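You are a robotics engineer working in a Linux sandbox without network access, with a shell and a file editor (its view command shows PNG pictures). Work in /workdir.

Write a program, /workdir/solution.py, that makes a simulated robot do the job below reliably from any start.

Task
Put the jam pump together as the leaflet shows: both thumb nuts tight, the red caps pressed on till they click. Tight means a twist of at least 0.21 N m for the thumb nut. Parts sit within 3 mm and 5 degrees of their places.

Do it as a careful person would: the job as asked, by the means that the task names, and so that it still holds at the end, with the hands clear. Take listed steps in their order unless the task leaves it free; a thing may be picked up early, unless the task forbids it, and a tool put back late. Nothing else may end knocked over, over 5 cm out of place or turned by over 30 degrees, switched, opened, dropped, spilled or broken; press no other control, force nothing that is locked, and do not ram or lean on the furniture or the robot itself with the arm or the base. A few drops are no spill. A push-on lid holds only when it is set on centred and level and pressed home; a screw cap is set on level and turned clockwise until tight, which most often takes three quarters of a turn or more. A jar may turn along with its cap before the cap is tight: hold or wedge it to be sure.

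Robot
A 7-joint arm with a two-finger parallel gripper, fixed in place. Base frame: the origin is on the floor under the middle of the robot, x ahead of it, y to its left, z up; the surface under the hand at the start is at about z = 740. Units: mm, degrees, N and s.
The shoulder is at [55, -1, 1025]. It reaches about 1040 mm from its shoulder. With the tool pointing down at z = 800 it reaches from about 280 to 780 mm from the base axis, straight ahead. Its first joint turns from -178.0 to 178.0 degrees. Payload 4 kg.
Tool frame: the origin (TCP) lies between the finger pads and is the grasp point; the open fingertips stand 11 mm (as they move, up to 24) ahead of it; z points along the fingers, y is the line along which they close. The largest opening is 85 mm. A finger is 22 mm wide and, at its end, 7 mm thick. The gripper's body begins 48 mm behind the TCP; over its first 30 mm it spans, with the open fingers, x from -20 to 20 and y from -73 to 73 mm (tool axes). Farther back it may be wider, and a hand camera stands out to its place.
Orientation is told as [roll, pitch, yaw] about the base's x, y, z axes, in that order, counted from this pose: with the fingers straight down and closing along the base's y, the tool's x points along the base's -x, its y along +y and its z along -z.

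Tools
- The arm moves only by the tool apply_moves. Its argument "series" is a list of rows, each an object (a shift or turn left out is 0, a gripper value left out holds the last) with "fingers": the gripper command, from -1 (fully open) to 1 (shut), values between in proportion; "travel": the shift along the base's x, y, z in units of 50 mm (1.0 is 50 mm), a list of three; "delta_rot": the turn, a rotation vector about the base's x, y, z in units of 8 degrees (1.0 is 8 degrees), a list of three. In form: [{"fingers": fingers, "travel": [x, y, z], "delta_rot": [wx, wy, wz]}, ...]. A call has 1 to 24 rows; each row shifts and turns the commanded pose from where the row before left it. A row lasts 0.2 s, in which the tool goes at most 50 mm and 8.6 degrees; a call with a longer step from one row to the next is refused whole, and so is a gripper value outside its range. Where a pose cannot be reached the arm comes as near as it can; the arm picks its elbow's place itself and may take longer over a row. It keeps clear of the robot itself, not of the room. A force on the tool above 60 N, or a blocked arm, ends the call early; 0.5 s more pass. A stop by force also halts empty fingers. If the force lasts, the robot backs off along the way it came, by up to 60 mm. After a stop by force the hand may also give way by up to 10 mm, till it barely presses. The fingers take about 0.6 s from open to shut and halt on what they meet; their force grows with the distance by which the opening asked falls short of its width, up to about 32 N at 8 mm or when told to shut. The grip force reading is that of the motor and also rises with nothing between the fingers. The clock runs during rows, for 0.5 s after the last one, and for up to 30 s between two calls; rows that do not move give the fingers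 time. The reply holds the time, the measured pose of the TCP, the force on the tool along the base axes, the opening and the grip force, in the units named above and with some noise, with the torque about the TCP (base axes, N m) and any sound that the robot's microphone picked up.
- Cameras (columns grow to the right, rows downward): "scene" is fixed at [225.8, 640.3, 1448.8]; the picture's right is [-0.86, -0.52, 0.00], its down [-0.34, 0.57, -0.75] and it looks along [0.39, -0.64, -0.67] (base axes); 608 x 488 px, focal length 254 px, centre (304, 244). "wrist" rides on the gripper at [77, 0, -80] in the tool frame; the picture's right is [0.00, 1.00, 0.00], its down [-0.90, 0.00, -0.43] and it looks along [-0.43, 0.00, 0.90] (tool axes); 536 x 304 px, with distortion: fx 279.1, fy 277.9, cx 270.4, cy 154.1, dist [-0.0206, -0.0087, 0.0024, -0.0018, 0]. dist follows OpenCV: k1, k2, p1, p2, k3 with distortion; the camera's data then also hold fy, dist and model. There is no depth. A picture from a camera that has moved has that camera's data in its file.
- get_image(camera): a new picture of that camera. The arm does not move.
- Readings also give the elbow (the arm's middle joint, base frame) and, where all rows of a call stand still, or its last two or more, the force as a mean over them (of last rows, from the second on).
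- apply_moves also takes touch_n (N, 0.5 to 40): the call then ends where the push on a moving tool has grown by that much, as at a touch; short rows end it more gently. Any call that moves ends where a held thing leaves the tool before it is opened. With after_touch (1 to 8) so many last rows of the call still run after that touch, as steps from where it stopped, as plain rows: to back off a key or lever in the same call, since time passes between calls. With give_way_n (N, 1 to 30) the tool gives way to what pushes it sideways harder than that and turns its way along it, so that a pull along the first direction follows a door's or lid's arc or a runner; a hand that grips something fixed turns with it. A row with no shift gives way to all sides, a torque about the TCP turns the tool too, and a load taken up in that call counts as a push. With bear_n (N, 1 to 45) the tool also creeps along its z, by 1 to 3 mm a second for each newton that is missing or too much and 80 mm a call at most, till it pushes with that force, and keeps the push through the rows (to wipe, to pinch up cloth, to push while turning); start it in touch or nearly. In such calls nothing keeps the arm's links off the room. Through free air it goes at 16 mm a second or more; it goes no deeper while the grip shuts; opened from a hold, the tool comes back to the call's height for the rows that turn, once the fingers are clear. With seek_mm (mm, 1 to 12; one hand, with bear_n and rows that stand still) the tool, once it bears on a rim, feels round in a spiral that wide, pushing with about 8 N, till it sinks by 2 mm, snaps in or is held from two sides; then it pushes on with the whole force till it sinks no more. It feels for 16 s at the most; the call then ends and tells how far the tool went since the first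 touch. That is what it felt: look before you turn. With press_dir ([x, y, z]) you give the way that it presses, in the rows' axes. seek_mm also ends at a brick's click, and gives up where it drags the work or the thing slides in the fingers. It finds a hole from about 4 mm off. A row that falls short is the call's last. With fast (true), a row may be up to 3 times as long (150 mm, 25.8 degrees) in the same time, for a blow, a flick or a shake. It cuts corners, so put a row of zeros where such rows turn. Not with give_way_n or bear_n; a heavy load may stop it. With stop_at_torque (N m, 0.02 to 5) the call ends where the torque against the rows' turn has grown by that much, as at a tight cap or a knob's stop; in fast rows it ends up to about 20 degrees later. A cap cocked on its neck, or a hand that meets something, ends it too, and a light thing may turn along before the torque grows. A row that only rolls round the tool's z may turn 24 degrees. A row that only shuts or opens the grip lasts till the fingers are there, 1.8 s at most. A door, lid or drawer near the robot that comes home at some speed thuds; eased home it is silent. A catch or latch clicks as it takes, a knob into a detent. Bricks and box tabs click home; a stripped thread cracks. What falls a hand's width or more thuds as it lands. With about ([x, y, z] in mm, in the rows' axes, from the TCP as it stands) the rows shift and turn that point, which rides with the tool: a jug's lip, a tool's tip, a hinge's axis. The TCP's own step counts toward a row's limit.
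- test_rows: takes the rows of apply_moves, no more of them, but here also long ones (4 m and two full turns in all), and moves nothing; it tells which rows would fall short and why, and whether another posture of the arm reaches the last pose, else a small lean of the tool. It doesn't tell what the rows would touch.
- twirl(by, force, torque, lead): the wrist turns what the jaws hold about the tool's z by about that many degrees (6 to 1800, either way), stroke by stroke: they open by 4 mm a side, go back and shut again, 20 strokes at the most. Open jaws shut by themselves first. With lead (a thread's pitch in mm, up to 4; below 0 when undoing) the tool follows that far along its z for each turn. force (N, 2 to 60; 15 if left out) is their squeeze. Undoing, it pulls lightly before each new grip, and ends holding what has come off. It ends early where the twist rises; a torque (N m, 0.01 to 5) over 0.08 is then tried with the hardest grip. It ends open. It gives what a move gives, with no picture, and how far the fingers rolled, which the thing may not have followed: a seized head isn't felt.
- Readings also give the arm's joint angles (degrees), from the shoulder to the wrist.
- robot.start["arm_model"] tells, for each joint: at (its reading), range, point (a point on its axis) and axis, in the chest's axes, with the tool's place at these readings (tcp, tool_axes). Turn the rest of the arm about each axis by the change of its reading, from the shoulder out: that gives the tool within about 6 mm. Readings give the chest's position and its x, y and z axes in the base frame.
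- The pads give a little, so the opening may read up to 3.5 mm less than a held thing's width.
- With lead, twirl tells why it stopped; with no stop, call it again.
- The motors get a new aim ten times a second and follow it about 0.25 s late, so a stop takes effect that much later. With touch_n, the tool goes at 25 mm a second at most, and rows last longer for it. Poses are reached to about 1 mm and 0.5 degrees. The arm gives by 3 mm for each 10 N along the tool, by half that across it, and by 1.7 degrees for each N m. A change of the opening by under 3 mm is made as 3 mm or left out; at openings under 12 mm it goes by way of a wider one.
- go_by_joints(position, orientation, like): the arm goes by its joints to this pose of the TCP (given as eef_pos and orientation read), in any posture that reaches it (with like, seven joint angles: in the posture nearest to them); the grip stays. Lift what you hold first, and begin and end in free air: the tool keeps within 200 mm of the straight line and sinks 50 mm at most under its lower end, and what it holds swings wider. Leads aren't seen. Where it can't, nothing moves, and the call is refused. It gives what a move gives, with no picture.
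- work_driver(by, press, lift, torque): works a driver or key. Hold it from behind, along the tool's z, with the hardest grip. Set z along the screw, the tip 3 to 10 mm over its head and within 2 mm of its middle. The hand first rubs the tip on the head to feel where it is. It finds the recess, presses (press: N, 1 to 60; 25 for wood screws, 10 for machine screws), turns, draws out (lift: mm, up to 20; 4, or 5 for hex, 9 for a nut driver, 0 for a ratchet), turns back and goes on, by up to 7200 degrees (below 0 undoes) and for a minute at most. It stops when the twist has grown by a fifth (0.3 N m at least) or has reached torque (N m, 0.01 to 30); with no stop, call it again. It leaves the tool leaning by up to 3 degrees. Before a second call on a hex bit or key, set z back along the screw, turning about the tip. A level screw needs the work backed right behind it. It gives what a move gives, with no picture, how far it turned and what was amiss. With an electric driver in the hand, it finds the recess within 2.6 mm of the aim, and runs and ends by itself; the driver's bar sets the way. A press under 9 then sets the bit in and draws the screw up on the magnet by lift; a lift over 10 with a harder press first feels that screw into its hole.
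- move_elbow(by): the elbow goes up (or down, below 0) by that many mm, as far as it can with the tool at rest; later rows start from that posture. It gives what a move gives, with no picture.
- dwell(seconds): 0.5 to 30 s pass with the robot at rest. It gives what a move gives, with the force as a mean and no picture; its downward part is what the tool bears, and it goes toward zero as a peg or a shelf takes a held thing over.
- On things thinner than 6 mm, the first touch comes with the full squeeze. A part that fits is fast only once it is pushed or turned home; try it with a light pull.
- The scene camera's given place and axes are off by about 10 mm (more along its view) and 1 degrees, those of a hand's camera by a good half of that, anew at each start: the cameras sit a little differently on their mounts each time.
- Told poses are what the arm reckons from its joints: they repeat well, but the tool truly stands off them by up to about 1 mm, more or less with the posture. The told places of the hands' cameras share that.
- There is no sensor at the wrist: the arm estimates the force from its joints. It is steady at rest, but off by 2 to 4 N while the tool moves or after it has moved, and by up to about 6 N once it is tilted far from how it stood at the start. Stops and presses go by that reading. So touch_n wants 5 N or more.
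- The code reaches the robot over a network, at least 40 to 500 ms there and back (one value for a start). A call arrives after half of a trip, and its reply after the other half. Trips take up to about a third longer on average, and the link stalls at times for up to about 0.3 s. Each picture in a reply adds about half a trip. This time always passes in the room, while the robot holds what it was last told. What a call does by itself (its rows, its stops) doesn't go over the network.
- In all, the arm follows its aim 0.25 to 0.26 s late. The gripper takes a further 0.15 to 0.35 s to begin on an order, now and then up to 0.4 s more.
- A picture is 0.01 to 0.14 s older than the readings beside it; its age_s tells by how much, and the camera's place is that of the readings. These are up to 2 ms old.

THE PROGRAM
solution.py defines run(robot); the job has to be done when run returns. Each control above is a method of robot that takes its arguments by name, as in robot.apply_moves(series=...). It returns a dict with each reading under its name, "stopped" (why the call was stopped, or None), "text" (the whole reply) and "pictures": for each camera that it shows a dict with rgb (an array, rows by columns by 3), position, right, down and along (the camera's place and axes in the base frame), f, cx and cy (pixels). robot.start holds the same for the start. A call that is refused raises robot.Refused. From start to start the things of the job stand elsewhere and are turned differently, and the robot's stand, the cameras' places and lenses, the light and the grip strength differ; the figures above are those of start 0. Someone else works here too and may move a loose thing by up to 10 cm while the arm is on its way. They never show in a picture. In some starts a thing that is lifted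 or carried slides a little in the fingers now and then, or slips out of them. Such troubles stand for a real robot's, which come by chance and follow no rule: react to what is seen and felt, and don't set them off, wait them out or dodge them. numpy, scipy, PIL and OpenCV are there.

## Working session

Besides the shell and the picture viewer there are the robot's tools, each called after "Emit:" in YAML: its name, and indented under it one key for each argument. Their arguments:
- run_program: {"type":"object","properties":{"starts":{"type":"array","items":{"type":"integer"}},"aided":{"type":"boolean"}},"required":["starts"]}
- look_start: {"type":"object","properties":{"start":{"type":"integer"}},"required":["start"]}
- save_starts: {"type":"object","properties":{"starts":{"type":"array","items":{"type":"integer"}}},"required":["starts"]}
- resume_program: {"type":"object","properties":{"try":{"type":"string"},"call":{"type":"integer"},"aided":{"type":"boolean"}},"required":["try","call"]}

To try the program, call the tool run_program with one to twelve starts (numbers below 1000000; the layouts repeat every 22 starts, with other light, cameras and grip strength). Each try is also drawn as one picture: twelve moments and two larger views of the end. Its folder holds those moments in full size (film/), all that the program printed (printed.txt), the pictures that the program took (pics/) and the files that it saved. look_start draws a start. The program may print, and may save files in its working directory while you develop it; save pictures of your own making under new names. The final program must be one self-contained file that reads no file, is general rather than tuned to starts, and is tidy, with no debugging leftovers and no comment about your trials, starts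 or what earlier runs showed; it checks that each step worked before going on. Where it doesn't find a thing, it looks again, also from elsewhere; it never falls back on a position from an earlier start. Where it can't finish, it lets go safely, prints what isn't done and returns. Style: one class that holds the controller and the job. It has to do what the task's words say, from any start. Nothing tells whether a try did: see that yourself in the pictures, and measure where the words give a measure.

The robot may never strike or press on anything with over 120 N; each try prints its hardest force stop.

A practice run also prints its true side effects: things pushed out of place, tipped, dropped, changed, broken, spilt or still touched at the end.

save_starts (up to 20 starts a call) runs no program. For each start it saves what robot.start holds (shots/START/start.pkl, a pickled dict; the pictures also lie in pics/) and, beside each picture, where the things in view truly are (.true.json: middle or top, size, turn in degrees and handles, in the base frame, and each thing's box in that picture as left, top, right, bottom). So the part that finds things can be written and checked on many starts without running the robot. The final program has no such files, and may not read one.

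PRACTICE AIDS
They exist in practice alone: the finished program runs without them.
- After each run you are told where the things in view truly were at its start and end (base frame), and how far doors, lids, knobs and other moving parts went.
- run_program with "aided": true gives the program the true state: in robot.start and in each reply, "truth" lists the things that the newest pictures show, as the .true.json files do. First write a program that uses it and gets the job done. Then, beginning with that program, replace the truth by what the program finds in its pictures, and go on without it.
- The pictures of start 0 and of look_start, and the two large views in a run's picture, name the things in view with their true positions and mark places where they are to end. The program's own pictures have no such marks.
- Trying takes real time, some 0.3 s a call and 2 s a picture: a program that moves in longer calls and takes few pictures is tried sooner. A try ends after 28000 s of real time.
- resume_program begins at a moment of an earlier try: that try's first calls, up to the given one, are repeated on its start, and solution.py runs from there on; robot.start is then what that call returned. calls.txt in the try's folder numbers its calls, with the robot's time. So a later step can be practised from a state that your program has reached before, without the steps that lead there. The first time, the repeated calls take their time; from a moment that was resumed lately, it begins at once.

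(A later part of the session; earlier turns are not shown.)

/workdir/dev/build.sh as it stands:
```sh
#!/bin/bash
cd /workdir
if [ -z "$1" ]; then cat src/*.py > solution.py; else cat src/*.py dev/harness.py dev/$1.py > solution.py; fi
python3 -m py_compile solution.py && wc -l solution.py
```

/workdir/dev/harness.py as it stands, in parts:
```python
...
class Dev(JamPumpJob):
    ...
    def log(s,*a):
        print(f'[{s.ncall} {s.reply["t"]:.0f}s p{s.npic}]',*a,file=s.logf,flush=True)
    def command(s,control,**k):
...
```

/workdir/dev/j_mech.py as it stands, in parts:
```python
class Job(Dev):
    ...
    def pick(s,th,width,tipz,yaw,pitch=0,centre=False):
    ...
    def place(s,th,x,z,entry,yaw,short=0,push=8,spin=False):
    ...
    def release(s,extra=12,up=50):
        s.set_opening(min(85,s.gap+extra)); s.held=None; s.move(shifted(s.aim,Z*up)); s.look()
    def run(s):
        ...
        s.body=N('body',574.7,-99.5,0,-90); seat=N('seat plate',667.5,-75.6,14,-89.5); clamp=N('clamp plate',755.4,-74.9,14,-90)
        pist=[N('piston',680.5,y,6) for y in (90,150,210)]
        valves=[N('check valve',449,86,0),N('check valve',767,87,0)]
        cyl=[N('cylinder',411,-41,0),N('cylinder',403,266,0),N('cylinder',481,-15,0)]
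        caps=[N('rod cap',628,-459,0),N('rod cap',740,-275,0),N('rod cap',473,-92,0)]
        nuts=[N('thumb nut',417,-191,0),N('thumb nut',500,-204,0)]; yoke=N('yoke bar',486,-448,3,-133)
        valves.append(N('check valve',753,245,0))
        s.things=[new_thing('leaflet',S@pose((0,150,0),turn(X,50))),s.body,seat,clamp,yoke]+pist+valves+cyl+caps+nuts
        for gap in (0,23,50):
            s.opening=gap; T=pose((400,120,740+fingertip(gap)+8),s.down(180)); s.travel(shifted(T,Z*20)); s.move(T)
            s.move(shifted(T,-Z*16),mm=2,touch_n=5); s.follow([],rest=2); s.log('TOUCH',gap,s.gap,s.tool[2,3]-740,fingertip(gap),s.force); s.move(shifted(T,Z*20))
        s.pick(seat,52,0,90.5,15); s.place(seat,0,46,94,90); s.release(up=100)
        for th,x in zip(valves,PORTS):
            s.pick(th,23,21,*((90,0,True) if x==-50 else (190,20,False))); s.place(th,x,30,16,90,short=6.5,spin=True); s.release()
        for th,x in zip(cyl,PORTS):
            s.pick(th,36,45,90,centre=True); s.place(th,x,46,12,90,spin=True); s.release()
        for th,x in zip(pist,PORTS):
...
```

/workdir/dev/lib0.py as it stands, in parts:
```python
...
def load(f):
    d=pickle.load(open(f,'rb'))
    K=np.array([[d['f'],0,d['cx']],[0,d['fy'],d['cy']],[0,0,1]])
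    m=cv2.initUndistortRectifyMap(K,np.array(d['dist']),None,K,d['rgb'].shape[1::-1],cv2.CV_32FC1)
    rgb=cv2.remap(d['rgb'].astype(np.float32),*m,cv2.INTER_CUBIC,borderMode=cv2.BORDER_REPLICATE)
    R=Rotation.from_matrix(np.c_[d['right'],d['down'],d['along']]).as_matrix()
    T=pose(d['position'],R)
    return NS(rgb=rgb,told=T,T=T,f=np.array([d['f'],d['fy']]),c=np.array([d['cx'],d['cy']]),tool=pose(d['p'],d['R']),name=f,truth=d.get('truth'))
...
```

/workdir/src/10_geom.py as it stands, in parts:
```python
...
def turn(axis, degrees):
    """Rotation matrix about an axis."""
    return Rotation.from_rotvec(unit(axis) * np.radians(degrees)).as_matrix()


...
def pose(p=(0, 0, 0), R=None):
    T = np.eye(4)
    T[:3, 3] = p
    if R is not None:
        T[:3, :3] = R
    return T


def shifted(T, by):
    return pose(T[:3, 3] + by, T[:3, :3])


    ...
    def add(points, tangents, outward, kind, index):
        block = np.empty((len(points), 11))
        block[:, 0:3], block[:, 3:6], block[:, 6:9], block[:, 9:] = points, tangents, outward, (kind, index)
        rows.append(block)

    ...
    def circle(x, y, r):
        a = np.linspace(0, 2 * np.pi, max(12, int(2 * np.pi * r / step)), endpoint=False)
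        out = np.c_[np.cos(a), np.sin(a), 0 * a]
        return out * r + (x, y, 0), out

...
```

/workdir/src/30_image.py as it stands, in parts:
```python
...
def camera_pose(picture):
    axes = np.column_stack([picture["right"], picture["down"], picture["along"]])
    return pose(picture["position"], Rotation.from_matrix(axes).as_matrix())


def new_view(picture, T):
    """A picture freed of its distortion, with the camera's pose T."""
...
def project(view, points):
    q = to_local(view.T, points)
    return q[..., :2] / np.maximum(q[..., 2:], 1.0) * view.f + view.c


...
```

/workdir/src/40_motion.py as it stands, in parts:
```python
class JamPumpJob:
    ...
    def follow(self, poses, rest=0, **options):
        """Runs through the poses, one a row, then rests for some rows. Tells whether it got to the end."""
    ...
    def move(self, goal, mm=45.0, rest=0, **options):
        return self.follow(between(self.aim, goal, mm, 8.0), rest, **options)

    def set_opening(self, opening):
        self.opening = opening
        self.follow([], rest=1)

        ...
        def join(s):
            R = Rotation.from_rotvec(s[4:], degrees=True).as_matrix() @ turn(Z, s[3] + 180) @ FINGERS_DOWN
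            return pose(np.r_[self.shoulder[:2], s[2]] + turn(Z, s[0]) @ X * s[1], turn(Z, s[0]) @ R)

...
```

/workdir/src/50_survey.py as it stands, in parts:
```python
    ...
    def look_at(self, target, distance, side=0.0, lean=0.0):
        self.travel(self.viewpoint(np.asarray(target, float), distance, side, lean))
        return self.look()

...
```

View /tmp/a.png

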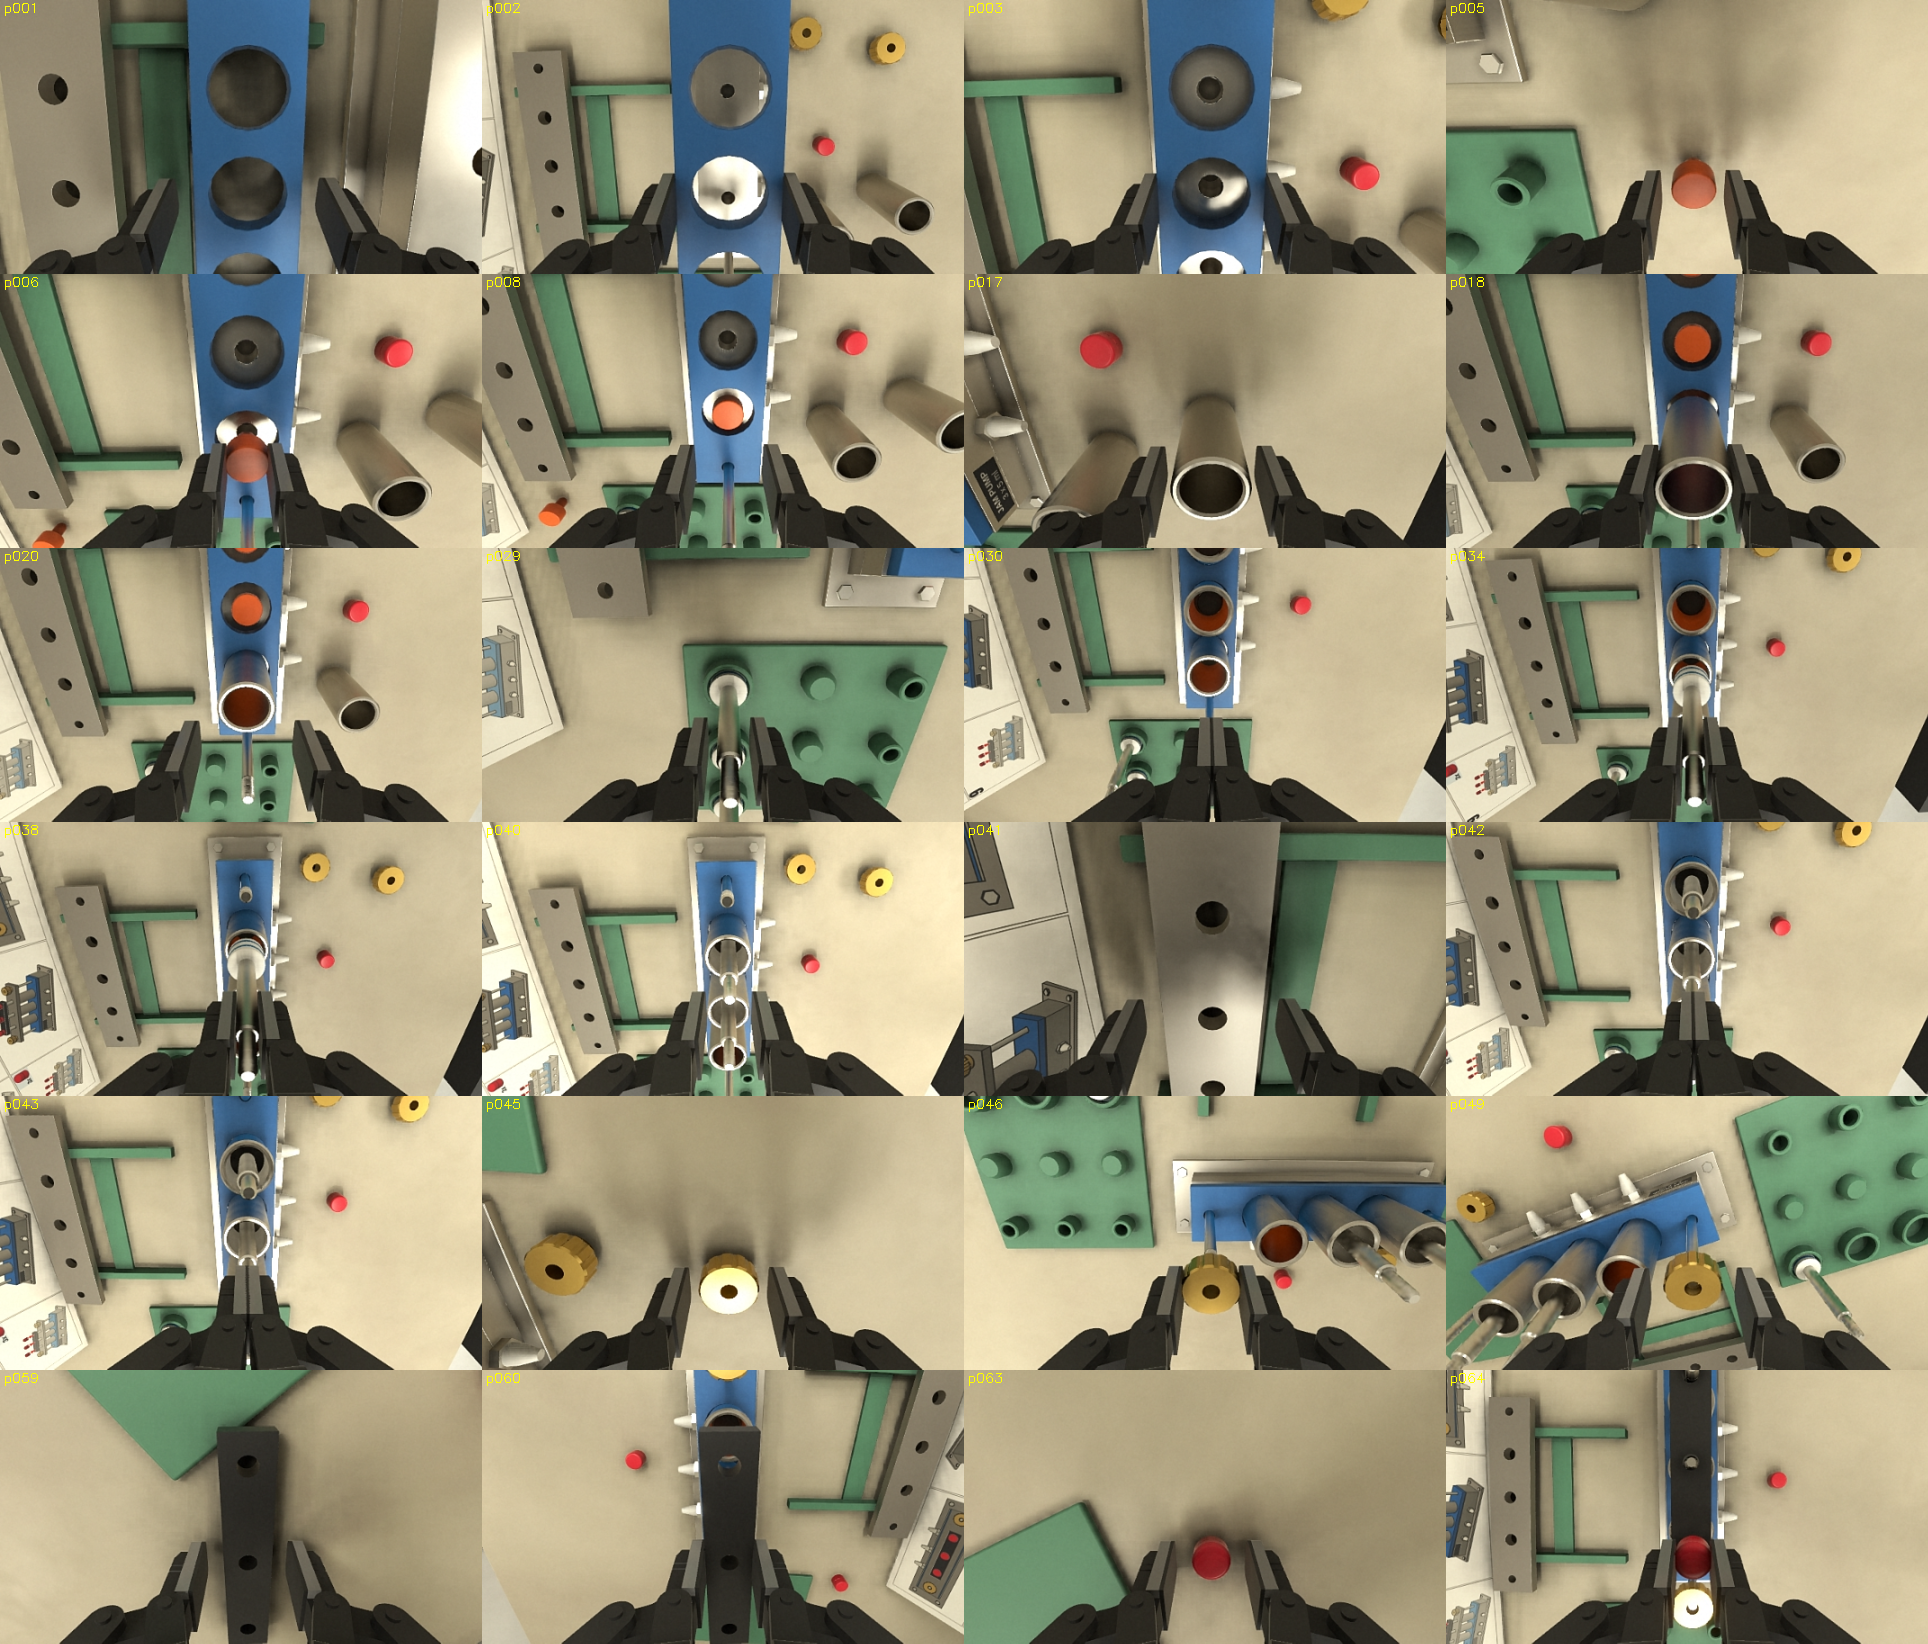

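```bash
cd /workdir && cat > dev/sel.sh <<'EOF'
#!/bin/bash
# sel.sh run from to
awk -v a=$2 -v b=$3 '/^\[/{n=substr($1,2)+0} {if(n>=a&&n<=b) print}' /workdir/runs/$1/log.txt | grep -v ' pic$' | sed "s/q3.*q7 [-0-9.]*//; s/'stops so far[^N]*N',\? \?//; s/{}//" | cut -c1-${4:-260}; echo
EOF
chmod +x dev/sel.sh; r=010_start5; dev/sel.sh $r 177 190 330; dev/sel.sh $r 253 260 330; dev/sel.sh $r 298 313; dev/sel.sh $r 26 30; tail -5 runs/$r/printed.txt; head -5 runs/$r/calls.txt
```

```text
[177 228s p29]   . apply 2  [681.6, 89.5, 839.7] [-0.2, -0.2, 179.9] F [0.5 0.6 0.5] T [0.05, 0.14, -0.03] gap 30.4 0.1  
[178 230s p29]   . apply 1  [680.7, 90.2, 838.8] [-0.1, -0.2, 179.9] F [ 0.5 -0.3  1.2] T [0.14, 0.12, -0.02] gap 30.4 0.1  
[179 231s p29]   . apply 1  [680.8, 90.2, 839.0] [-0.1, -0.1, 179.9] F [ 0.58 -0.34  1.1 ] T [0.12, 0.13, -0.02] gap 12.1 41.1  
[180 232s p29]   . apply 1  [680.8, 90.2, 839.0] [-0.1, -0.1, 179.9] F [ 0.56 -0.33  1.09] T [0.13, 0.14, -0.01] gap 21.6 0.2  
[181 235s p29]   . apply 12  [682.0, 90.8, 839.7] [-0.1, -0.2, 90.0] F [-0.4 -0.3  0. ] T [0.08, -0.13, 0.02] gap 21.6 0.0  
[182 236s p29]   . apply 1  [680.8, 90.2, 838.7] [-0.1, -0.3, 90.1] F [ 0.3 -0.8  0.5] T [0.15, 0.04, 0.01] gap 21.6 0.0  
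[183 237s p29]   . apply 1  [680.8, 90.1, 838.8] [-0.1, -0.2, 90.1] F [ 0.2 -0.9  0.5] T [0.14, 0.04, 0.01] gap 21.6 0.1  
[184 238s p29]   . apply 1  [680.6, 89.4, 838.2] [-0.1, -0.2, 89.6] F [1.1 0.6 0.3] T [-0.01, 0.03, -0.07] gap 21.6 0.0  
[185 239s p29]   . apply 1  [680.7, 89.7, 838.2] [-0.1, -0.2, 90.1] F [0.8 0.9 0.3] T [-0.1, 0.02, 0.05] gap 21.6 0.2  
[187 240s p30]   . apply 1  [679.9, 90.0, 838.4] [-0.1, -0.2, 90.1] F [1.01 0.84 0.18] T [-0.04, 0.1, -0.04] gap 12.1 41.0  
[187 240s p30] GRIP piston 12.1
[188 241s p30]   . apply 2  [680.0, 90.2, 897.9] [-0.2, -0.2, 90.1] F [ 0.1 -1.3 -0.7] T [0.23, -0.09, -0.08] gap 0.0 32.9  {'stopped in row 2': 'the held thing left the tool; the commanded pose is now the measured one'}
[189 244s p30]   . apply 10  [574.2, -50.1, 973.5] [0.0, 0.1, 90.1] F [-1.1 -1.3 -0.3] T [0.24, -0.22, 0.11] gap 0.0 33.4  
[190 245s p30]   . apply 1  [574.3, -49.5, 953.9] [0.0, 0.0, 90.1] F [ 0.4  1.1 -0.5] T [-0.08, -0.06, 0.17] gap 0.0 32.7  

[253 324s p41]   . apply 1  [756.2, -74.3, 774.7] [0.0, 0.0, 90.1] F [-0.4 -0.9  1. ] T [0.18, -0.14, 0.0] gap 66.5 0.0  
[255 326s p42]   . apply 1  [756.2, -74.5, 775.2] [0.0, 0.0, 90.0] F [ 0.3  -0.89  0.12] T [0.25, -0.02, -0.07] gap 47.9 40.7  
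[255 326s p42] GRIP clamp plate 47.9
[256 327s p42]   . apply 2  [755.7, -74.7, 835.9] [0.0, -0.1, 90.0] F [ 1.5 -0.3 -0.7] T [0.0, 0.25, -0.18] gap 37.6 0.0  {'stopped in row 2': 'the held thing left the tool; the commanded pose is now the measured one'}
[257 330s p42]   . apply 10  [574.5, -99.3, 957.4] [0.0, -0.2, 90.1] F [-0.2  0.4  0.6] T [-0.12, -0.11, 0.08] gap 0.0 29.7  
[258 331s p42]   . apply 1  [574.9, -99.3, 937.2] [0.1, -0.2, 90.0] F [-1.3 -0.7  0.9] T [0.13, -0.14, 0.15] gap 0.0 29.8  
[259 332s p42]   . apply 1  [574.9, -99.1, 937.6] [0.0, -0.2, 90.1] F [-1.2 -0.6  0.8] T [0.11, -0.11, 0.15] gap 0.0 29.8  
[260 333s p42]   . apply 1  [574.4, -100.3, 937.5] [0.0, -0.2, 90.1] F [-0.5 -0.1  1.2] T [0.06, -0.08, 0.09] gap 0.0 29.8  

[298 563s p50]   . twirl 0 {'by': 1800, 'force': 15, 'torque': 0.3, 'lead': 1.25} [574.6, -1.6, 903.0] [0.2, 0.4, 60.2] F [ 0.25 -1.15 -1.38] T [0.05, 0.02, 0.09] gap 44.4 0.1  {'fingers rolled': 501.0, 'strokes': 5}
[298 563s p50] t: 563.3
eef_pos: [574.6, -1.6, 903.0]
orientation: [0.2, 0.4, 60.2]
force: [0.3, -1.2, -1.3]
mean force: [0.25, -1.15, -1.38]
ft_torque: [0.05, 0.02, 0.09]
finger_gap: 44.4
gripper_force: 0.1
joint angles: [18.1, 37.5, 30.8, 85.2, -20.1, 63.3, -103.1]
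elbow: [308.1, 74.2, 1356.9]
chest position: [0.2, -0.2, 1024.7]
chest axes: [[1.0, 0.0, 0.0], [0.0, 1.0, 0.0], [0.0, 0.0, 1.0]]
fingers rolled: 501.0
strokes: 5
stopped: the twist at the wrist rose to the torque asked for
[300 564s p51]   . apply 1  [574.6, -1.6, 903.0] [0.2, 0.4, 60.2] F [ 0.24 -1.11 -1.39] T [0.04, 0.03, 0.1] gap 44.4 0.0  
[301 565s p51]   . apply 2  [574.3, -1.9, 953.2] [0.1, 0.4, 60.2] F [ 0.9 -1.3 -0.9] T [0.16, 0.24, -0.19] gap 44.4 0.0  
[303 571s p52]   . apply 21  [500.1, -204.4, 842.1] [0.1, 0.0, -179.7] F [-1.   0.3  0.2] T [0.17, -0.13, 0.03] gap 48.5 0.2  
[304 572s p52]   . apply 2  [508.9, -205.7, 788.1] [0.7, 3.7, -179.4] F [ 1.4  0.1 24.3] T [0.25, -1.49, 0.22] gap 48.5 0.1  
[305 572s p52]   . apply 1  [509.1, -205.2, 787.8] [0.4, 3.9, -179.5] F [ 3.7  3.2 43.2] T [0.1, -2.62, 0.21] gap 48.5 0.1  
[306 574s p52]   . apply 1  [509.7, -205.2, 787.4] [0.8, 4.9, -179.4] F [-2.6  0.  -0.3] T [0.16, -0.41, 0.02] gap 48.5 0.1  {'stopped in row 1': 'the force on the tool passed its limit at 64 N (the readings are from after the stop); the commanded pose is now 
[307 574s p52]   . apply 1  [508.4, -206.2, 789.0] [0.6, 2.5, -179.5] F [ 0.9  2.1 21.1] T [0.22, -1.45, 0.02] gap 48.5 0.0  
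[308 575s p52]   . apply 1  [509.3, -205.7, 788.2] [0.6, 3.1, -179.9] F [ 4.   1.9 36.9] T [0.2, -2.3, 0.23] gap 48.5 0.0  
[309 577s p52]   . apply 1  [509.5, -205.7, 788.0] [0.5, 3.2, -179.8] F [ 3.65  2.05 37.99] T [0.17, -2.39, 0.16] gap 0.0 32.3  
[310 578s p52]   . apply 1  [509.5, -205.8, 788.1] [0.6, 3.2, -179.8] F [ 1.89  2.47 38.59] T [0.21, -2.63, 0.1] gap 40.0 0.1  
[311 581s p52]   . apply 12  [499.5, -204.3, 773.2] [-0.1, -1.5, 89.7] F [-0.7  0.7  0.1] T [0.05, -0.27, -0.04] gap 40.0 0.1  
[312 582s p52]   . apply 1  [499.8, -204.2, 773.3] [0.3, -0.6, 89.8] F [-0.6  0.2  1.1] T [0.07, -0.14, -0.06] gap 40.0 0.0  
[313 583s p52]   . apply 1  [499.8, -204.0, 772.2] [0.0, 0.1, 90.3] F [-0.8 -1.   1.1] T [0.25, -0.26, 0.12] gap 40.0 0.1  

[26 41s p2]   . apply 2  [667.0, -70.1, 833.1] [0.0, 14.9, 90.9] F [-0.3  0.7 -0.7] T [0.03, 0.0, -0.05] gap 52.0 41.2  
[27 43s p2]   . apply 9  [574.6, -94.8, 925.2] [0.0, 14.9, 90.0] F [0.2 0.1 1. ] T [0.03, 0.09, 0.2] gap 52.0 40.2  
[28 44s p2]   . apply 1  [574.9, -95.0, 904.7] [0.0, 15.0, 90.0] F [ 1.2  0.  -0.6] T [0.14, 0.15, 0.08] gap 52.0 40.9  
[29 45s p2]   . apply 1  [574.2, -93.5, 904.6] [0.0, 15.0, 90.0] F [ 1.4 -0.6  0. ] T [0.17, 0.12, -0.03] gap 52.0 41.1  
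[30 46s p2]   . apply 1  [574.8, -95.1, 905.4] [0.0, 14.9, 90.0] F [1.3 0.5 0.2] T [-0.1, 0.24, -0.15] gap 52.0 40.5  

real 1051 cpu 5 pics 75 {'go_by_joints': 5, 'apply_moves': 575, 'get_image': 72, 'twirl': 396} 08:19:20
1 8.0 s go_by_joints
2 9.6 s apply_moves
3 9.7 s get_image
4 12.4 s apply_moves
5 13.3 s apply_moves
```

```bash
cd /workdir && cat > dev/hist.py <<'EOF'
import pickle,sys,glob,numpy as np
seen=set()
for i,f in enumerate(sorted(glob.glob(f'/workdir/runs/{sys.argv[1]}/p[0-9]*.pkl'))):
    d=pickle.load(open(f,'rb'))
    for t in d['truth'] or []:
        k=(t['name'],tuple(t['centre']),t['tilt'])
        if k not in seen:
            seen.add(k)
            if (i>0 or len(sys.argv)>2) and (len(sys.argv)<3 or any(a in t['name'] for a in sys.argv[2:])): print(f[-8:-4],d['call'],t['name'],t['centre'],t['yaw'],t['tilt'],t['size'] if len(sys.argv)>2 else '',{a:b for a,b in t.items() if a not in('name','centre','yaw','tilt','size','foot_top_z')} or '')
EOF
python3 dev/hist.py 010_start5 clamp rest piston nut cap yoke seat leaflet board
```

```text
p000 3 seat plate [668.0, -76.0, 759.0] -90.0 0 [228.0, 52.0, 10.0] 
p000 3 clamp plate [756.0, -75.0, 759.0] -90.0 0 [228.0, 48.0, 10.0] 
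p000 3 yoke bar [486.0, -448.0, 749.0] -133.0 3 [128.0, 24.0, 12.0] 
p000 3 piston [681.0, 210.0, 802.0] -90.0 0 [27.0, 27.0, 113.0] 
p000 3 piston [681.0, 150.0, 802.0] -90.0 0 [27.0, 27.0, 113.0] 
p000 3 piston [681.0, 90.0, 802.0] -90.0 0 [27.0, 27.0, 113.0] 
p000 3 rod cap [628.0, -459.0, 748.0] 63.0 0 [19.0, 19.0, 17.0] 
p000 3 rod cap [740.0, -275.0, 748.0] 111.0 0 [19.0, 19.0, 17.0] 
p000 3 rod cap [473.0, -92.0, 748.0] -65.0 0 [19.0, 19.0, 17.0] 
p000 3 thumb nut [417.0, -191.0, 750.0] -10.0 0 [30.0, 30.0, 20.0] 
p001 24 thumb nut [500.0, -204.0, 750.0] -19.0 0 [30.0, 30.0, 20.0] 
p002 33 seat plate [575.0, -100.0, 891.0] -90.0 0 [228.0, 52.0, 10.0] 
p003 37 seat plate [575.0, -101.0, 792.0] -90.0 0 [228.0, 52.0, 10.0] 
p004 40 seat plate [575.0, -101.0, 791.0] -90.0 0 [228.0, 52.0, 10.0] 
p009 68 piston [681.0, 91.0, 803.0] -90.0 1 [27.0, 27.0, 113.0] 
p012 81 seat plate [575.0, -100.0, 842.0] -90.0 1 [228.0, 52.0, 10.0] 
p013 88 seat plate [575.0, -100.0, 802.0] -90.0 5 [228.0, 52.0, 10.0] 
p019 122 seat plate [575.0, -100.0, 791.0] -90.0 0 [228.0, 52.0, 10.0] 
p030 192 piston [682.0, 90.0, 802.0] -97.0 0 [27.0, 27.0, 113.0] 
p034 216 piston [575.0, -99.0, 917.0] -90.0 0 [27.0, 27.0, 113.0] 
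p035 218 piston [575.0, -99.0, 854.0] -90.0 0 [27.0, 27.0, 113.0] 
p038 242 piston [575.0, -150.0, 917.0] -91.0 0 [27.0, 27.0, 113.0] 
p039 244 piston [575.0, -149.0, 855.0] -91.0 0 [27.0, 27.0, 113.0] 
p040 247 piston [574.0, -150.0, 854.0] -91.0 0 [27.0, 27.0, 113.0] 
p042 263 clamp plate [785.0, -75.0, 759.0] -93.0 0 [228.0, 48.0, 10.0] 
p043 267 seat plate [575.0, -99.0, 791.0] -90.0 0 [228.0, 52.0, 10.0] 
p045 284 thumb nut [417.0, -192.0, 750.0] -10.0 0 [30.0, 30.0, 20.0] 
p046 290 thumb nut [576.0, -2.0, 895.0] 80.0 0 [30.0, 30.0, 20.0] 
p047 292 thumb nut [576.0, -2.0, 887.0] 79.0 2 [30.0, 30.0, 20.0] 
p048 295 thumb nut [575.0, -2.0, 880.0] -124.0 0 [30.0, 30.0, 20.0] 
p049 297 thumb nut [575.0, -2.0, 878.0] -125.0 0 [30.0, 30.0, 20.0] 
p050 299 thumb nut [575.0, -2.0, 876.0] 77.0 0 [30.0, 30.0, 20.0] 
p053 323 thumb nut [573.0, -198.0, 896.0] 74.0 0 [30.0, 30.0, 20.0] 
p054 325 thumb nut [574.0, -198.0, 887.0] 74.0 0 [30.0, 30.0, 20.0] 
p055 328 thumb nut [575.0, -198.0, 880.0] -135.0 0 [30.0, 30.0, 20.0] 
p056 330 thumb nut [575.0, -198.0, 877.0] 45.0 0 [30.0, 30.0, 20.0] 
p057 332 thumb nut [575.0, -198.0, 876.0] 74.0 0 [30.0, 30.0, 20.0] 
p060 351 yoke bar [575.0, -99.0, 922.0] -90.0 3 [128.0, 24.0, 12.0] 
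p061 353 yoke bar [575.0, -100.0, 896.0] -90.0 1 [128.0, 24.0, 12.0] 
p061 353 piston [575.0, -150.0, 854.0] -91.0 0 [27.0, 27.0, 113.0] 
p062 356 yoke bar [576.0, -100.0, 896.0] -90.0 0 [128.0, 24.0, 12.0] 
p064 370 rod cap [575.0, -49.0, 924.0] 13.0 0 [19.0, 19.0, 17.0] 
p065 372 yoke bar [575.0, -99.0, 897.0] -90.0 8 [128.0, 24.0, 12.0] 
p065 372 piston [574.0, -149.0, 854.0] -91.0 0 [27.0, 27.0, 113.0] 
p065 372 rod cap [575.0, -49.0, 905.0] 13.0 0 [19.0, 19.0, 17.0] 
p066 375 yoke bar [576.0, -99.0, 897.0] -90.0 7 [128.0, 24.0, 12.0] 
p066 375 rod cap [575.0, -47.0, 905.0] 13.0 7 [19.0, 19.0, 17.0] 
p068 385 rod cap [575.0, -99.0, 925.0] 52.0 0 [19.0, 19.0, 17.0] 
p069 387 yoke bar [576.0, -99.0, 896.0] -90.0 0 [128.0, 24.0, 12.0] 
p069 387 piston [576.0, -99.0, 854.0] -90.0 0 [27.0, 27.0, 113.0] 
p069 387 rod cap [575.0, -49.0, 910.0] 13.0 0 [19.0, 19.0, 17.0] 
p069 387 rod cap [576.0, -99.0, 912.0] 52.0 1 [19.0, 19.0, 17.0] 
p070 390 rod cap [576.0, -99.0, 912.0] 52.0 0 [19.0, 19.0, 17.0] 
p071 402 seat plate [576.0, -100.0, 791.0] -90.0 0 [228.0, 52.0, 10.0] 
p071 402 yoke bar [577.0, -101.0, 896.0] -91.0 0 [128.0, 24.0, 12.0] 
p071 402 piston [577.0, -101.0, 854.0] -89.0 0 [27.0, 27.0, 113.0] 
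p071 402 rod cap [576.0, -51.0, 910.0] 10.0 0 [19.0, 19.0, 17.0] 
p071 402 rod cap [577.0, -101.0, 912.0] 52.0 0 [19.0, 19.0, 17.0] 
p071 402 rod cap [473.0, -93.0, 748.0] -65.0 0 [19.0, 19.0, 17.0] 
p072 411 rod cap [575.0, -150.0, 924.0] -64.0 0 [19.0, 19.0, 17.0] 
p073 415 yoke bar [577.0, -101.0, 896.0] -91.0 1 [128.0, 24.0, 12.0] 
p073 415 piston [575.0, -152.0, 854.0] -90.0 1 [27.0, 27.0, 113.0] 
p073 415 rod cap [575.0, -51.0, 910.0] 11.0 1 [19.0, 19.0, 17.0] 
p073 415 rod cap [577.0, -102.0, 912.0] 51.0 0 [19.0, 19.0, 17.0] 
p073 415 rod cap [575.0, -152.0, 911.0] -65.0 1 [19.0, 19.0, 17.0] 
p074 418 piston [575.0, -151.0, 854.0] -90.0 0 [27.0, 27.0, 113.0] 
p074 418 rod cap [576.0, -50.0, 910.0] 10.0 1 [19.0, 19.0, 17.0] 
p074 418 rod cap [575.0, -151.0, 911.0] -65.0 0 [19.0, 19.0, 17.0] 
```

```bash
cd /workdir && python3 - <<'EOF'
s=open('dev/j_mech.py').read()
s=s[:s.index("        for gap in (0,23,50):")]
s+='''        th=nuts[0]; s.pick(th,30,9,90,centre=True); s.place(th,98,126,14,180,spin=True,short=11)
        s.move(shifted(s.aim,-Z*10),mm=3,touch_n=5)
        def nut():
            r=s.command('get_image',camera='wrist'); return [(t['centre'],t['yaw'],t['tilt']) for t in r['truth'] if t['name']=='thumb nut' and t['centre'][2]>800]
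        def roll(by,lead=0,**k):
            return s.follow([s.aim@pose(Z*lead*a/360,turn(Z,a)) for a in np.linspace(0,by,int(abs(by)/23.5)+2)[1:]],**k)
        s.log('N',nut())
        roll(120,1.25,stop_at_torque=0.15); s.log('N',nut())
        for k in range(9):
            s.set_opening(40); roll(-280); s.set_opening(0)
            ok=roll(280,1.25,stop_at_torque=0.2); s.follow([],rest=3); s.log('N',ok,nut())
            if not ok: break
        s.set_opening(40); s.follow([],rest=3)
        for tq in (0.21,0.3,0.3,0.4,0.5,0.65,0.8,1.0):
            r=s.command('twirl',by=360,force=15,torque=tq,lead=1.25); s.log('N',tq,r['stopped'],r.get('heard'),nut())
        s.aim=s.tool.copy(); s.opening=s.gap; s.release(0)
'''
open('dev/j_nut.py','w').write(s)
EOF
dev/build.sh j_nut
```

```text
690 solution.py
```

Emit:
run_program:
  starts: [5]
  aided: true

```text
start 5: the program ran to its end; ended at 26 s after 15 calls; force stops 0; side effects: none; picture: runs/011_start5/film.png
truly, at the start (base frame, mm): seat plate middle [668.0, -76.0, 759.0], turned -90.0 degrees; clamp plate middle [756.0, -75.0, 759.0], turned -90.0 degrees; yoke bar middle [486.0, -448.0, 749.0], turned -133.0 degrees; check valve middle [449.0, 86.0, 754.0], turned 161.0 degrees; cylinder middle [411.0, -41.0, 775.0], turned -68.0 degrees; piston middle [681.0, 210.0, 802.0], turned -90.0 degrees; check valve middle [767.0, 87.0, 754.0], turned 123.0 degrees; cylinder middle [403.0, 266.0, 775.0], turned 94.0 degrees; piston middle [681.0, 150.0, 802.0], turned -90.0 degrees; check valve middle [753.0, 245.0, 754.0], turned 116.0 degrees; cylinder middle [481.0, -15.0, 775.0], turned 176.0 degrees; piston middle [681.0, 90.0, 802.0], turned -90.0 degrees; rod cap middle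 [628.0, -459.0, 748.0], turned 63.0 degrees; rod cap middle [740.0, -275.0, 748.0], turned 111.0 degrees; rod cap middle [473.0, -92.0, 748.0], turned -65.0 degrees; thumb nut middle [417.0, -191.0, 750.0], turned -10.0 degrees
truly, at the end (base frame, mm): seat plate middle [668.0, -76.0, 759.0], turned -90.0 degrees; clamp plate middle [756.0, -75.0, 759.0], turned -90.0 degrees; yoke bar middle [486.0, -448.0, 749.0], turned -133.0 degrees; cylinder middle [411.0, -41.0, 775.0], turned -68.0 degrees; piston middle [681.0, 210.0, 802.0], turned -90.0 degrees; check valve middle [767.0, 87.0, 754.0], turned 123.0 degrees; cylinder middle [403.0, 266.0, 775.0], turned 94.0 degrees; piston middle [681.0, 150.0, 802.0], turned -90.0 degrees; cylinder middle [481.0, -15.0, 775.0], turned 176.0 degrees; piston middle [681.0, 90.0, 802.0], turned -90.0 degrees; rod cap middle [628.0, -459.0, 748.0], turned 63.0 degrees; rod cap middle [740.0, -275.0, 748.0], turned 111.0 degrees; rod cap middle [473.0, -92.0, 748.0], turned -65.0 degrees; thumb nut middle [431.0, -195.0, 750.0], turned -9.0 degrees; thumb nut middle [500.0, -204.0, 750.0], turned -19.0 degrees; parts board middle [594.0, -331.0, 743.0], turned -95.0 degrees
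out of reach'}")
RuntimeError: the arm stopped on its way: stopped in row 6: the held thing left the tool; the commanded pose is now the measured one

real 18 cpu 1 pics 2 {'go_by_joints': 4, 'apply_moves': 13, 'get_image': 2} 08:38:47
```

```bash
cd /workdir && dev/sel.sh 011_start5 22 200 250 | grep -v 'apply 1  '
```

```text
(no output)
```

```bash
cd /workdir && python3 - <<'EOF'
s=open('dev/j_nut.py').read()
s=s.replace("        th=nuts[0]; s.pick(th,30,9,90,centre=True); s.place(th,98,126,14,180,spin=True,short=11)\n","""        th=nuts[0]
        for k in range(3):
            try:
                s.pick(th,30,9,90,centre=True); s.place(th,98,126,14,180,spin=True,short=11)
                if s.gap>25: break
            except RuntimeError: pass
            s.held=None; s.look_at((430,-190,750),300)
            r=s.command('get_image',camera='wrist'); c=min([t['centre'] for t in r['truth'] if t['name']=='thumb nut'],key=lambda c:c[0]); th.T=pose((c[0],c[1],740))
""")
open('dev/j_nut.py','w').write(s)
EOF
dev/build.sh j_nut
```

```text
697 solution.py
```

Emit:
run_program:
  starts: [27]
  aided: true

```text
start 27: the program ran to its end; ended at 342 s after 68 calls; force stops 0; side effects: none; picture: runs/012_start27/film.png
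truly, at the start (base frame, mm): seat plate middle [668.0, -76.0, 759.0], turned -90.0 degrees; clamp plate middle [756.0, -75.0, 759.0], turned -90.0 degrees; yoke bar middle [486.0, -448.0, 749.0], turned -133.0 degrees; check valve middle [449.0, 86.0, 754.0], turned 161.0 degrees; cylinder middle [411.0, -41.0, 775.0], turned -68.0 degrees; piston middle [681.0, 210.0, 802.0], turned -90.0 degrees; check valve middle [767.0, 87.0, 754.0], turned 123.0 degrees; cylinder middle [403.0, 266.0, 775.0], turned 94.0 degrees; piston middle [681.0, 150.0, 802.0], turned -90.0 degrees; check valve middle [753.0, 245.0, 754.0], turned 116.0 degrees; cylinder middle [481.0, -15.0, 775.0], turned 176.0 degrees; piston middle [681.0, 90.0, 802.0], turned -90.0 degrees; rod cap middle [628.0, -459.0, 748.0], turned 63.0 degrees; rod cap middle [740.0, -275.0, 748.0], turned 111.0 degrees; rod cap middle [473.0, -92.0, 748.0], turned -65.0 degrees; thumb nut middle [417.0, -191.0, 750.0], turned -10.0 degrees
truly, at the end (base frame, mm): seat plate middle [668.0, -76.0, 759.0], turned -90.0 degrees; clamp plate middle [756.0, -75.0, 759.0], turned -90.0 degrees; yoke bar middle [486.0, -448.0, 749.0], turned -133.0 degrees; check valve middle [449.0, 86.0, 754.0], turned 161.0 degrees; cylinder middle [411.0, -41.0, 775.0], turned -68.0 degrees; piston middle [681.0, 210.0, 802.0], turned -90.0 degrees; cylinder middle [403.0, 266.0, 775.0], turned 94.0 degrees; piston middle [681.0, 150.0, 802.0], turned -90.0 degrees; cylinder middle [481.0, -15.0, 775.0], turned 176.0 degrees; piston middle [681.0, 90.0, 802.0], turned -90.0 degrees; rod cap middle [628.0, -459.0, 748.0], turned 63.0 degrees; rod cap middle [740.0, -275.0, 748.0], turned 111.0 degrees; rod cap middle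 [473.0, -92.0, 748.0], turned -65.0 degrees; thumb nut middle [575.0, -198.0, 876.0], turned 80.0 degrees; thumb nut middle [500.0, -204.0, 750.0], turned -19.0 degrees; parts board middle [594.0, -331.0, 743.0], turned -95.0 degrees
real 383 cpu 1 pics 18 {'go_by_joints': 4, 'apply_moves': 73, 'get_image': 25, 'twirl': 282} 08:39:39
```

```bash
cd /workdir && dev/sel.sh 012_start27 18 200 290 | grep -v 'apply 1  '
```

```text
[18 27s p2] GRIP thumb nut 29.6
[19 28s p2]   . apply 2  [417.1, -190.2, 832.8] [-0.1, 0.0, 89.9] F [-0.2  0.6 -2.6] T [-0.1, -0.31, 0.0] gap 29.6 41.3  
[20 32s p2]   . apply 16  [574.5, -197.8, 937.2] [0.0, 0.0, 179.8] F [-1.5 -0.5 -1.4] T [-0.11, -0.47, 0.12] gap 29.6 42.3  
[24 36s p3]   . apply 1 {'touch_n': 8} [575.0, -197.8, 908.9] [-0.1, 0.0, -179.7] F [-1.1  0.2 -0.3] T [-0.12, -0.48, 0.06] gap 29.6 41.5  
[24 36s p3] INSERT thumb nut True left 10.4
[26 37s p4]   . apply 4 {'touch_n': 5} [575.2, -197.5, 906.1] [-0.1, 0.0, -179.7] F [-0.1  1.1  1. ] T [-0.32, -0.29, 0.13] gap 29.2 41.8  {'stopped in row 3': "TOUCH"}
[27 37s p5] N [([575.0, -198.0, 883.0], 80.0, 0)]
[28 41s p5]   . apply 6 {'stop_at_torque': 0.15} [575.2, -197.6, 905.7] [-0.1, -0.2, 64.6] F [ 1.1 -0.1 -0.2] T [-0.23, -0.14, -0.09] gap 29.2 41.7  {'stopped in row 6': 'the torque grew by the amount asked; the commanded pose is now the measured one'}
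[29 41s p6] N [([575.0, -198.0, 883.0], -37.0, 0)]
[31 47s p6]   . apply 12  [575.3, -197.5, 906.2] [0.2, 0.0, -15.2] F [-0.8 -0.3 -0.1] T [-0.09, -0.46, 0.1] gap 40.4 0.1  
[33 55s p6]   . apply 12 {'stop_at_torque': 0.2} [575.5, -197.5, 904.8] [-0.1, -0.1, 64.7] F [-1.5  0.8  0.5] T [-0.17, -0.27, 0.06] gap 29.6 41.6  
[34 56s p6]   . apply 3  [575.4, -197.5, 904.8] [-0.2, -0.2, 64.7] F [-1.45  0.95  0.43] T [-0.24, -0.37, 0.0] gap 29.6 42.1  
[35 56s p7] N True [([575.0, -198.0, 882.0], 44.0, 0)]
[37 62s p7]   . apply 12  [575.4, -197.8, 904.6] [0.2, -0.4, -15.1] F [-0.4 -0.4 -0.7] T [0.05, -0.28, 0.18] gap 40.4 0.1  
[39 68s p7]   . apply 12 {'stop_at_torque': 0.2} [575.3, -197.2, 903.3] [-0.1, -0.2, 64.7] F [-1.8  1.6  0.8] T [-0.29, -0.55, 0.08] gap 30.0 42.0  
[40 69s p7]   . apply 3  [575.3, -197.2, 903.3] [-0.1, -0.2, 64.9] F [-1.42  1.74  0.79] T [-0.34, -0.61, 0.08] gap 30.0 42.2  
[41 69s p8] N True [([575.0, -198.0, 881.0], 124.0, 0)]
[43 76s p8]   . apply 12  [576.0, -197.8, 904.2] [0.3, -0.1, -15.1] F [-1.3 -0.2  0.5] T [-0.25, -0.41, -0.01] gap 40.0 0.0  
[45 81s p8]   . apply 12 {'stop_at_torque': 0.2} [574.5, -197.8, 903.4] [-0.1, 0.4, -155.4] F [-0.1  0.9 -0.4] T [-0.13, -0.25, 0.1] gap 29.2 41.5  {'stopped in row 7': 'the torque grew by the amount asked; the commanded pose is now the measured one'}
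[46 82s p8]   . apply 3  [574.5, -197.8, 903.4] [-0.1, 0.4, -155.3] F [-0.12  0.77 -0.57] T [-0.14, -0.29, 0.09] gap 29.2 42.1  
[47 82s p9] N False [([575.0, -198.0, 881.0], -17.0, 0)]
[49 85s p9]   . apply 3  [574.5, -197.8, 903.4] [-0.1, 0.4, -155.3] F [-0.25  0.79 -0.77] T [-0.11, -0.25, 0.1] gap 40.4 0.1  
[50 109s p9]   . twirl 0 {'by': 360, 'force': 15, 'torque': 0.21, 'lead': 1.25} [574.4, -197.8, 901.9] [-0.4, -0.7, 24.7] F [-0.82 -1.13 -0.91] T [0.16, -0.41, 0.06] gap 44.4 0.1  {'fingers rolled': 360.0, 'strokes': 3}
[51 109s p10] N 0.21 None None [([575.0, -198.0, 879.0], -19.0, 0)]
[52 141s p10]   . twirl 0 {'by': 360, 'force': 15, 'torque': 0.3, 'lead': 1.25} [575.1, -197.4, 900.9] [-0.8, -0.6, 24.8] F [ 0.4  -0.34  0.16] T [-0.03, -0.2, 0.08] gap 44.4 0.0  {'fingers rolled': 360.0, 'strokes': 3}
[53 141s p11] N 0.3 None None [([575.0, -198.0, 878.0], -19.0, 0)]
[54 173s p11]   . twirl 0 {'by': 360, 'force': 15, 'torque': 0.3, 'lead': 1.25} [574.8, -197.5, 900.2] [-1.1, -0.1, 25.0] F [-0.55 -0.52 -0.89] T [-0.06, -0.44, 0.03] gap 44.4 0.2  {'fingers rolled': 360.0, 'strokes': 3}
[55 173s p12] N 0.3 None None [([575.0, -198.0, 877.0], -20.0, 0)]
[56 211s p12]   . twirl 0 {'by': 360, 'force': 15, 'torque': 0.4, 'lead': 1.25} [575.1, -197.6, 899.3] [-0.2, 1.2, 122.5] F [-1.35  0.3  -0.46] T [-0.13, -0.48, 0.04] gap 44.4 0.1  {'fingers rolled': 251.0, 'strokes': 4}
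[57 211s p13] N 0.4 the twist at the wrist rose to the torque asked for None [([575.0, -198.0, 876.0], 80.0, 0)]
[58 223s p13]   . twirl 0 {'by': 360, 'force': 15, 'torque': 0.5, 'lead': 1.25} [575.0, -197.3, 899.3] [-0.1, 1.2, 120.5] F [ 0.14  0.48 -1.81] T [-0.06, -0.28, -0.03] gap 44.4 0.1  {'fingers rolled': 1.0, 'strokes': 2}
[59 223s p14] N 0.5 the twist at the wrist rose to the torque asked for None [([575.0, -198.0, 876.0], 80.0, 0)]
[60 260s p14]   . twirl 0 {'by': 360, 'force': 15, 'torque': 0.65, 'lead': 1.25} [575.1, -197.5, 899.7] [-0.1, 1.1, 122.6] F [-0.85  0.51 -0.32] T [-0.17, -0.31, 0.16] gap 44.4 0.1  {'fingers rolled': 360.0, 'strokes': 4}
[61 260s p15] N 0.65 None None [([575.0, -198.0, 876.0], 80.0, 0)]
[62 303s p15]   . twirl 0 {'by': 360, 'force': 15, 'torque': 0.8, 'lead': 1.25} [574.6, -197.6, 900.1] [-0.6, 0.1, 24.2] F [-1.57  1.44 -0.85] T [-0.31, -0.36, 0.1] gap 44.0 0.1  {'fingers rolled': 260.0, 'strokes': 5}
[63 303s p16] N 0.8 it turns too hard, or the strokes slip, at about 0.67 N m None [([575.0, -198.0, 876.0], 80.0, 0)]
[64 339s p16]   . twirl 0 {'by': 360, 'force': 15, 'torque': 1.0, 'lead': 1.25} [575.4, -197.7, 900.0] [-0.8, 0.1, 25.9] F [-0.72  0.49 -0.28] T [-0.18, -0.23, 0.07] gap 44.8 0.1  {'fingers rolled': 360.0, 'strokes': 3}
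[65 339s p17] N 1.0 None None [([575.0, -198.0, 876.0], 80.0, 0)]
[67 342s p17]   . apply 2  [575.1, -197.1, 950.2] [-0.9, 0.1, 25.9] F [-1.2  0.3 -0.6] T [-0.09, -0.58, 0.04] gap 44.8 0.0  
```

```bash
cd /workdir
grep -v ' 0 {}' dev/list.txt | cut -c1-90 | sed 's/^\(== [0-9]*\).*/\1/' | tr '\n' ';' | sed 's/  */ /g; s/\.0//g; s/{}//g'; cat > /tmp/col.py <<'EOF'
import glob,pickle
exec(''.join(open(f).read() for f in sorted(glob.glob('/workdir/src/[0-3]*.py'))))
im=np.full((800,1000,3),255,np.uint8); C={'check valve':(0,140,255),'rod cap':(0,0,255),'thumb nut':(0,170,170),'seat plate':(255,0,0),'yoke bar':(0,0,0),'clamp plate':(150,150,150),'green':(0,200,0),'table':(255,0,255)}
L={}
for f in glob.glob('/workdir/runs/00[89]_*/p00*.pkl'):
    d=pickle.load(open(f,'rb')); v=new_view(d,camera_pose(d))
    p0=pickle.load(open(f[:-8]+'p000.pkl','rb'))['rgb'].reshape(-1,3).astype(float); g=p0.sum(1); sel=p0[(g>np.percentile(g,45))&(g<np.percentile(g,90))]
    w=np.median(sel,0); rgb=cv2.GaussianBlur(v.rgb*(150/w).astype(np.float32),(0,0),.7)+4
    def put(n,px):
        L.setdefault(n,[]).append(px.mean())
        cv2.circle(im,(int(400+300*np.log(px[0]/px[1])),int(500-300*np.log(px[1]/px[2]))),2,C[n],-1)
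    for t in d['truth']:
        if t['name'] not in C: continue
        c=np.array(t['centre'])+turn(Z,t['yaw'])@X*(25 if t['name'] in('yoke bar','clamp plate') else 80 if t['name']=='seat plate' else 9 if t['name']=='thumb nut' else 0)+Z*t['size'][2]/2
        u,w_=project(v,c).round().astype(int)
        if 5<u<530 and 5<w_<170 or (5<w_<230 and (5<u<200 or 340<u<530)):
            P=rgb[w_-4:w_+5,u-4:u+5].reshape(-1,3); k=np.argsort(P.max(1)/P.min(1) if t['name'] not in('yoke bar','clamp plate') else -P.sum(1))[60 if t['name']!='clamp plate' else 40]; put(t['name'],P[k])
    for k in range(14):
        px=rgb[np.random.randint(200),np.random.randint(536)]
        put('green' if px[1]>1.2*px[0] and px[1]>px[2] else 'table',px)
for a in np.arange(-1.2,2,.2):
    cv2.line(im,(int(400+300*a),0),(int(400+300*a),800),(220,220,220)); cv2.putText(im,f'{a:.1f}',(int(400+300*a),790),0,.4,(0,0,0))
    cv2.line(im,(0,int(500-300*a)),(1000,int(500-300*a)),(220,220,220)); cv2.putText(im,f'{a:.1f}',(0,int(500-300*a)),0,.4,(0,0,0))
cv2.imwrite('/tmp/a.png',im)
for n in L: print(n,np.percentile(L[n],[1,5,50,95,99]).round())
EOF
echo; python3 /tmp/col.py
```

```text
== 0; cylinder [505, -270, 775] [36, 36, 70] -74 50 ;== 1; yoke bar [799, -476, 750] [128, 24, 12] 37 4 ;== 2; yoke bar [552, -338, 751] [128, 24, 12] -102 4 ;== 3; check valve [278, -451, 751] [23, 23, 28] 114 91 ; cylinder [382, -302, 758] [36, 36, 70] -126 90 ;== 4; cylinder [542, 191, 778] [36, 36, 70] -115 35 ; yoke bar [711, -268, 750] [128, 24, 12] 0 4 ;== 5; yoke bar [486, -448, 749] [128, 24, 12] -133 3 ;== 6;== 7;== 8; yoke bar [679, -590, 751] [128, 24, 12] -26 5 ;== 9; yoke bar [705, -70, 750] [128, 24, 12] 140 4 ;== 10;== 11; cylinder [484, -189, 758] [36, 36, 70] 37 90 ; yoke bar [201, -515, 749] [128, 24, 12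] 33 17 ;== 12;== 13; yoke bar [751, -160, 749] [128, 24, 12] -20 3 ;== 14;== 15; cylinder [654, -200, 757] [36, 36, 70] 136 90 ; yoke bar [322, -732, 751] [128, 24, 12] -169 5 ;== 16;== 17; cylinder [650, 15, 757] [36, 36, 70] -2 90 ; yoke bar [612, -414, 751] [128, 24, 12] -88 5 ;== 18; cylinder [426, 123, 757] [36, 36, 70] 86 90 ; cylinder [589, 171, 764] [36, 36, 70] -17 90 ; thumb nut [493, -201, 753] [30, 30, 20] 31 52 ;== 19; cylinder [631, -187, 757] [36, 36, 70] 121 90 ; rod cap [67, -666, 751] [19, 19, 17] 170 23 ; rod cap [255, -487, 751] [19, 19, 17] 87 23 ; rod cap [296, -599, 749] [19, 19, 17] 45 97 ;== 20; check valve [561, -165, 751] [23, 23, 28] -123 91 ;== 21; check valve [634, 135, 751] [23, 23, 28] 93 91 ; yoke bar [758, -290, 750] [128, 24, 12] -145 4 ;== 22; cylinder [504, -270, 775] [36, 36, 70] -74 50 ;== 23; yoke bar [799, -476, 750] [128, 24, 12] 37 4 ;== 44; cylinder [505, -270, 775] [36, 36, 70] -74 50 ;== 45; yoke bar [799, -476, 750] [128, 24, 12] 37 4 ;
seat plate [ 80. 100. 116. 135. 149.]
check valve [ 63.  79. 128. 163. 177.]
table [ 47.  80. 149. 208. 236.]
green [ 36.  60.  98. 123. 132.]
rod cap [ 51.  70.  98. 145. 165.]
thumb nut [ 63.  76. 112. 215. 237.]
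clamp plate [ 96. 100. 118. 163. 185.]
yoke bar [ 21.  37.  47.  59. 105.]
```

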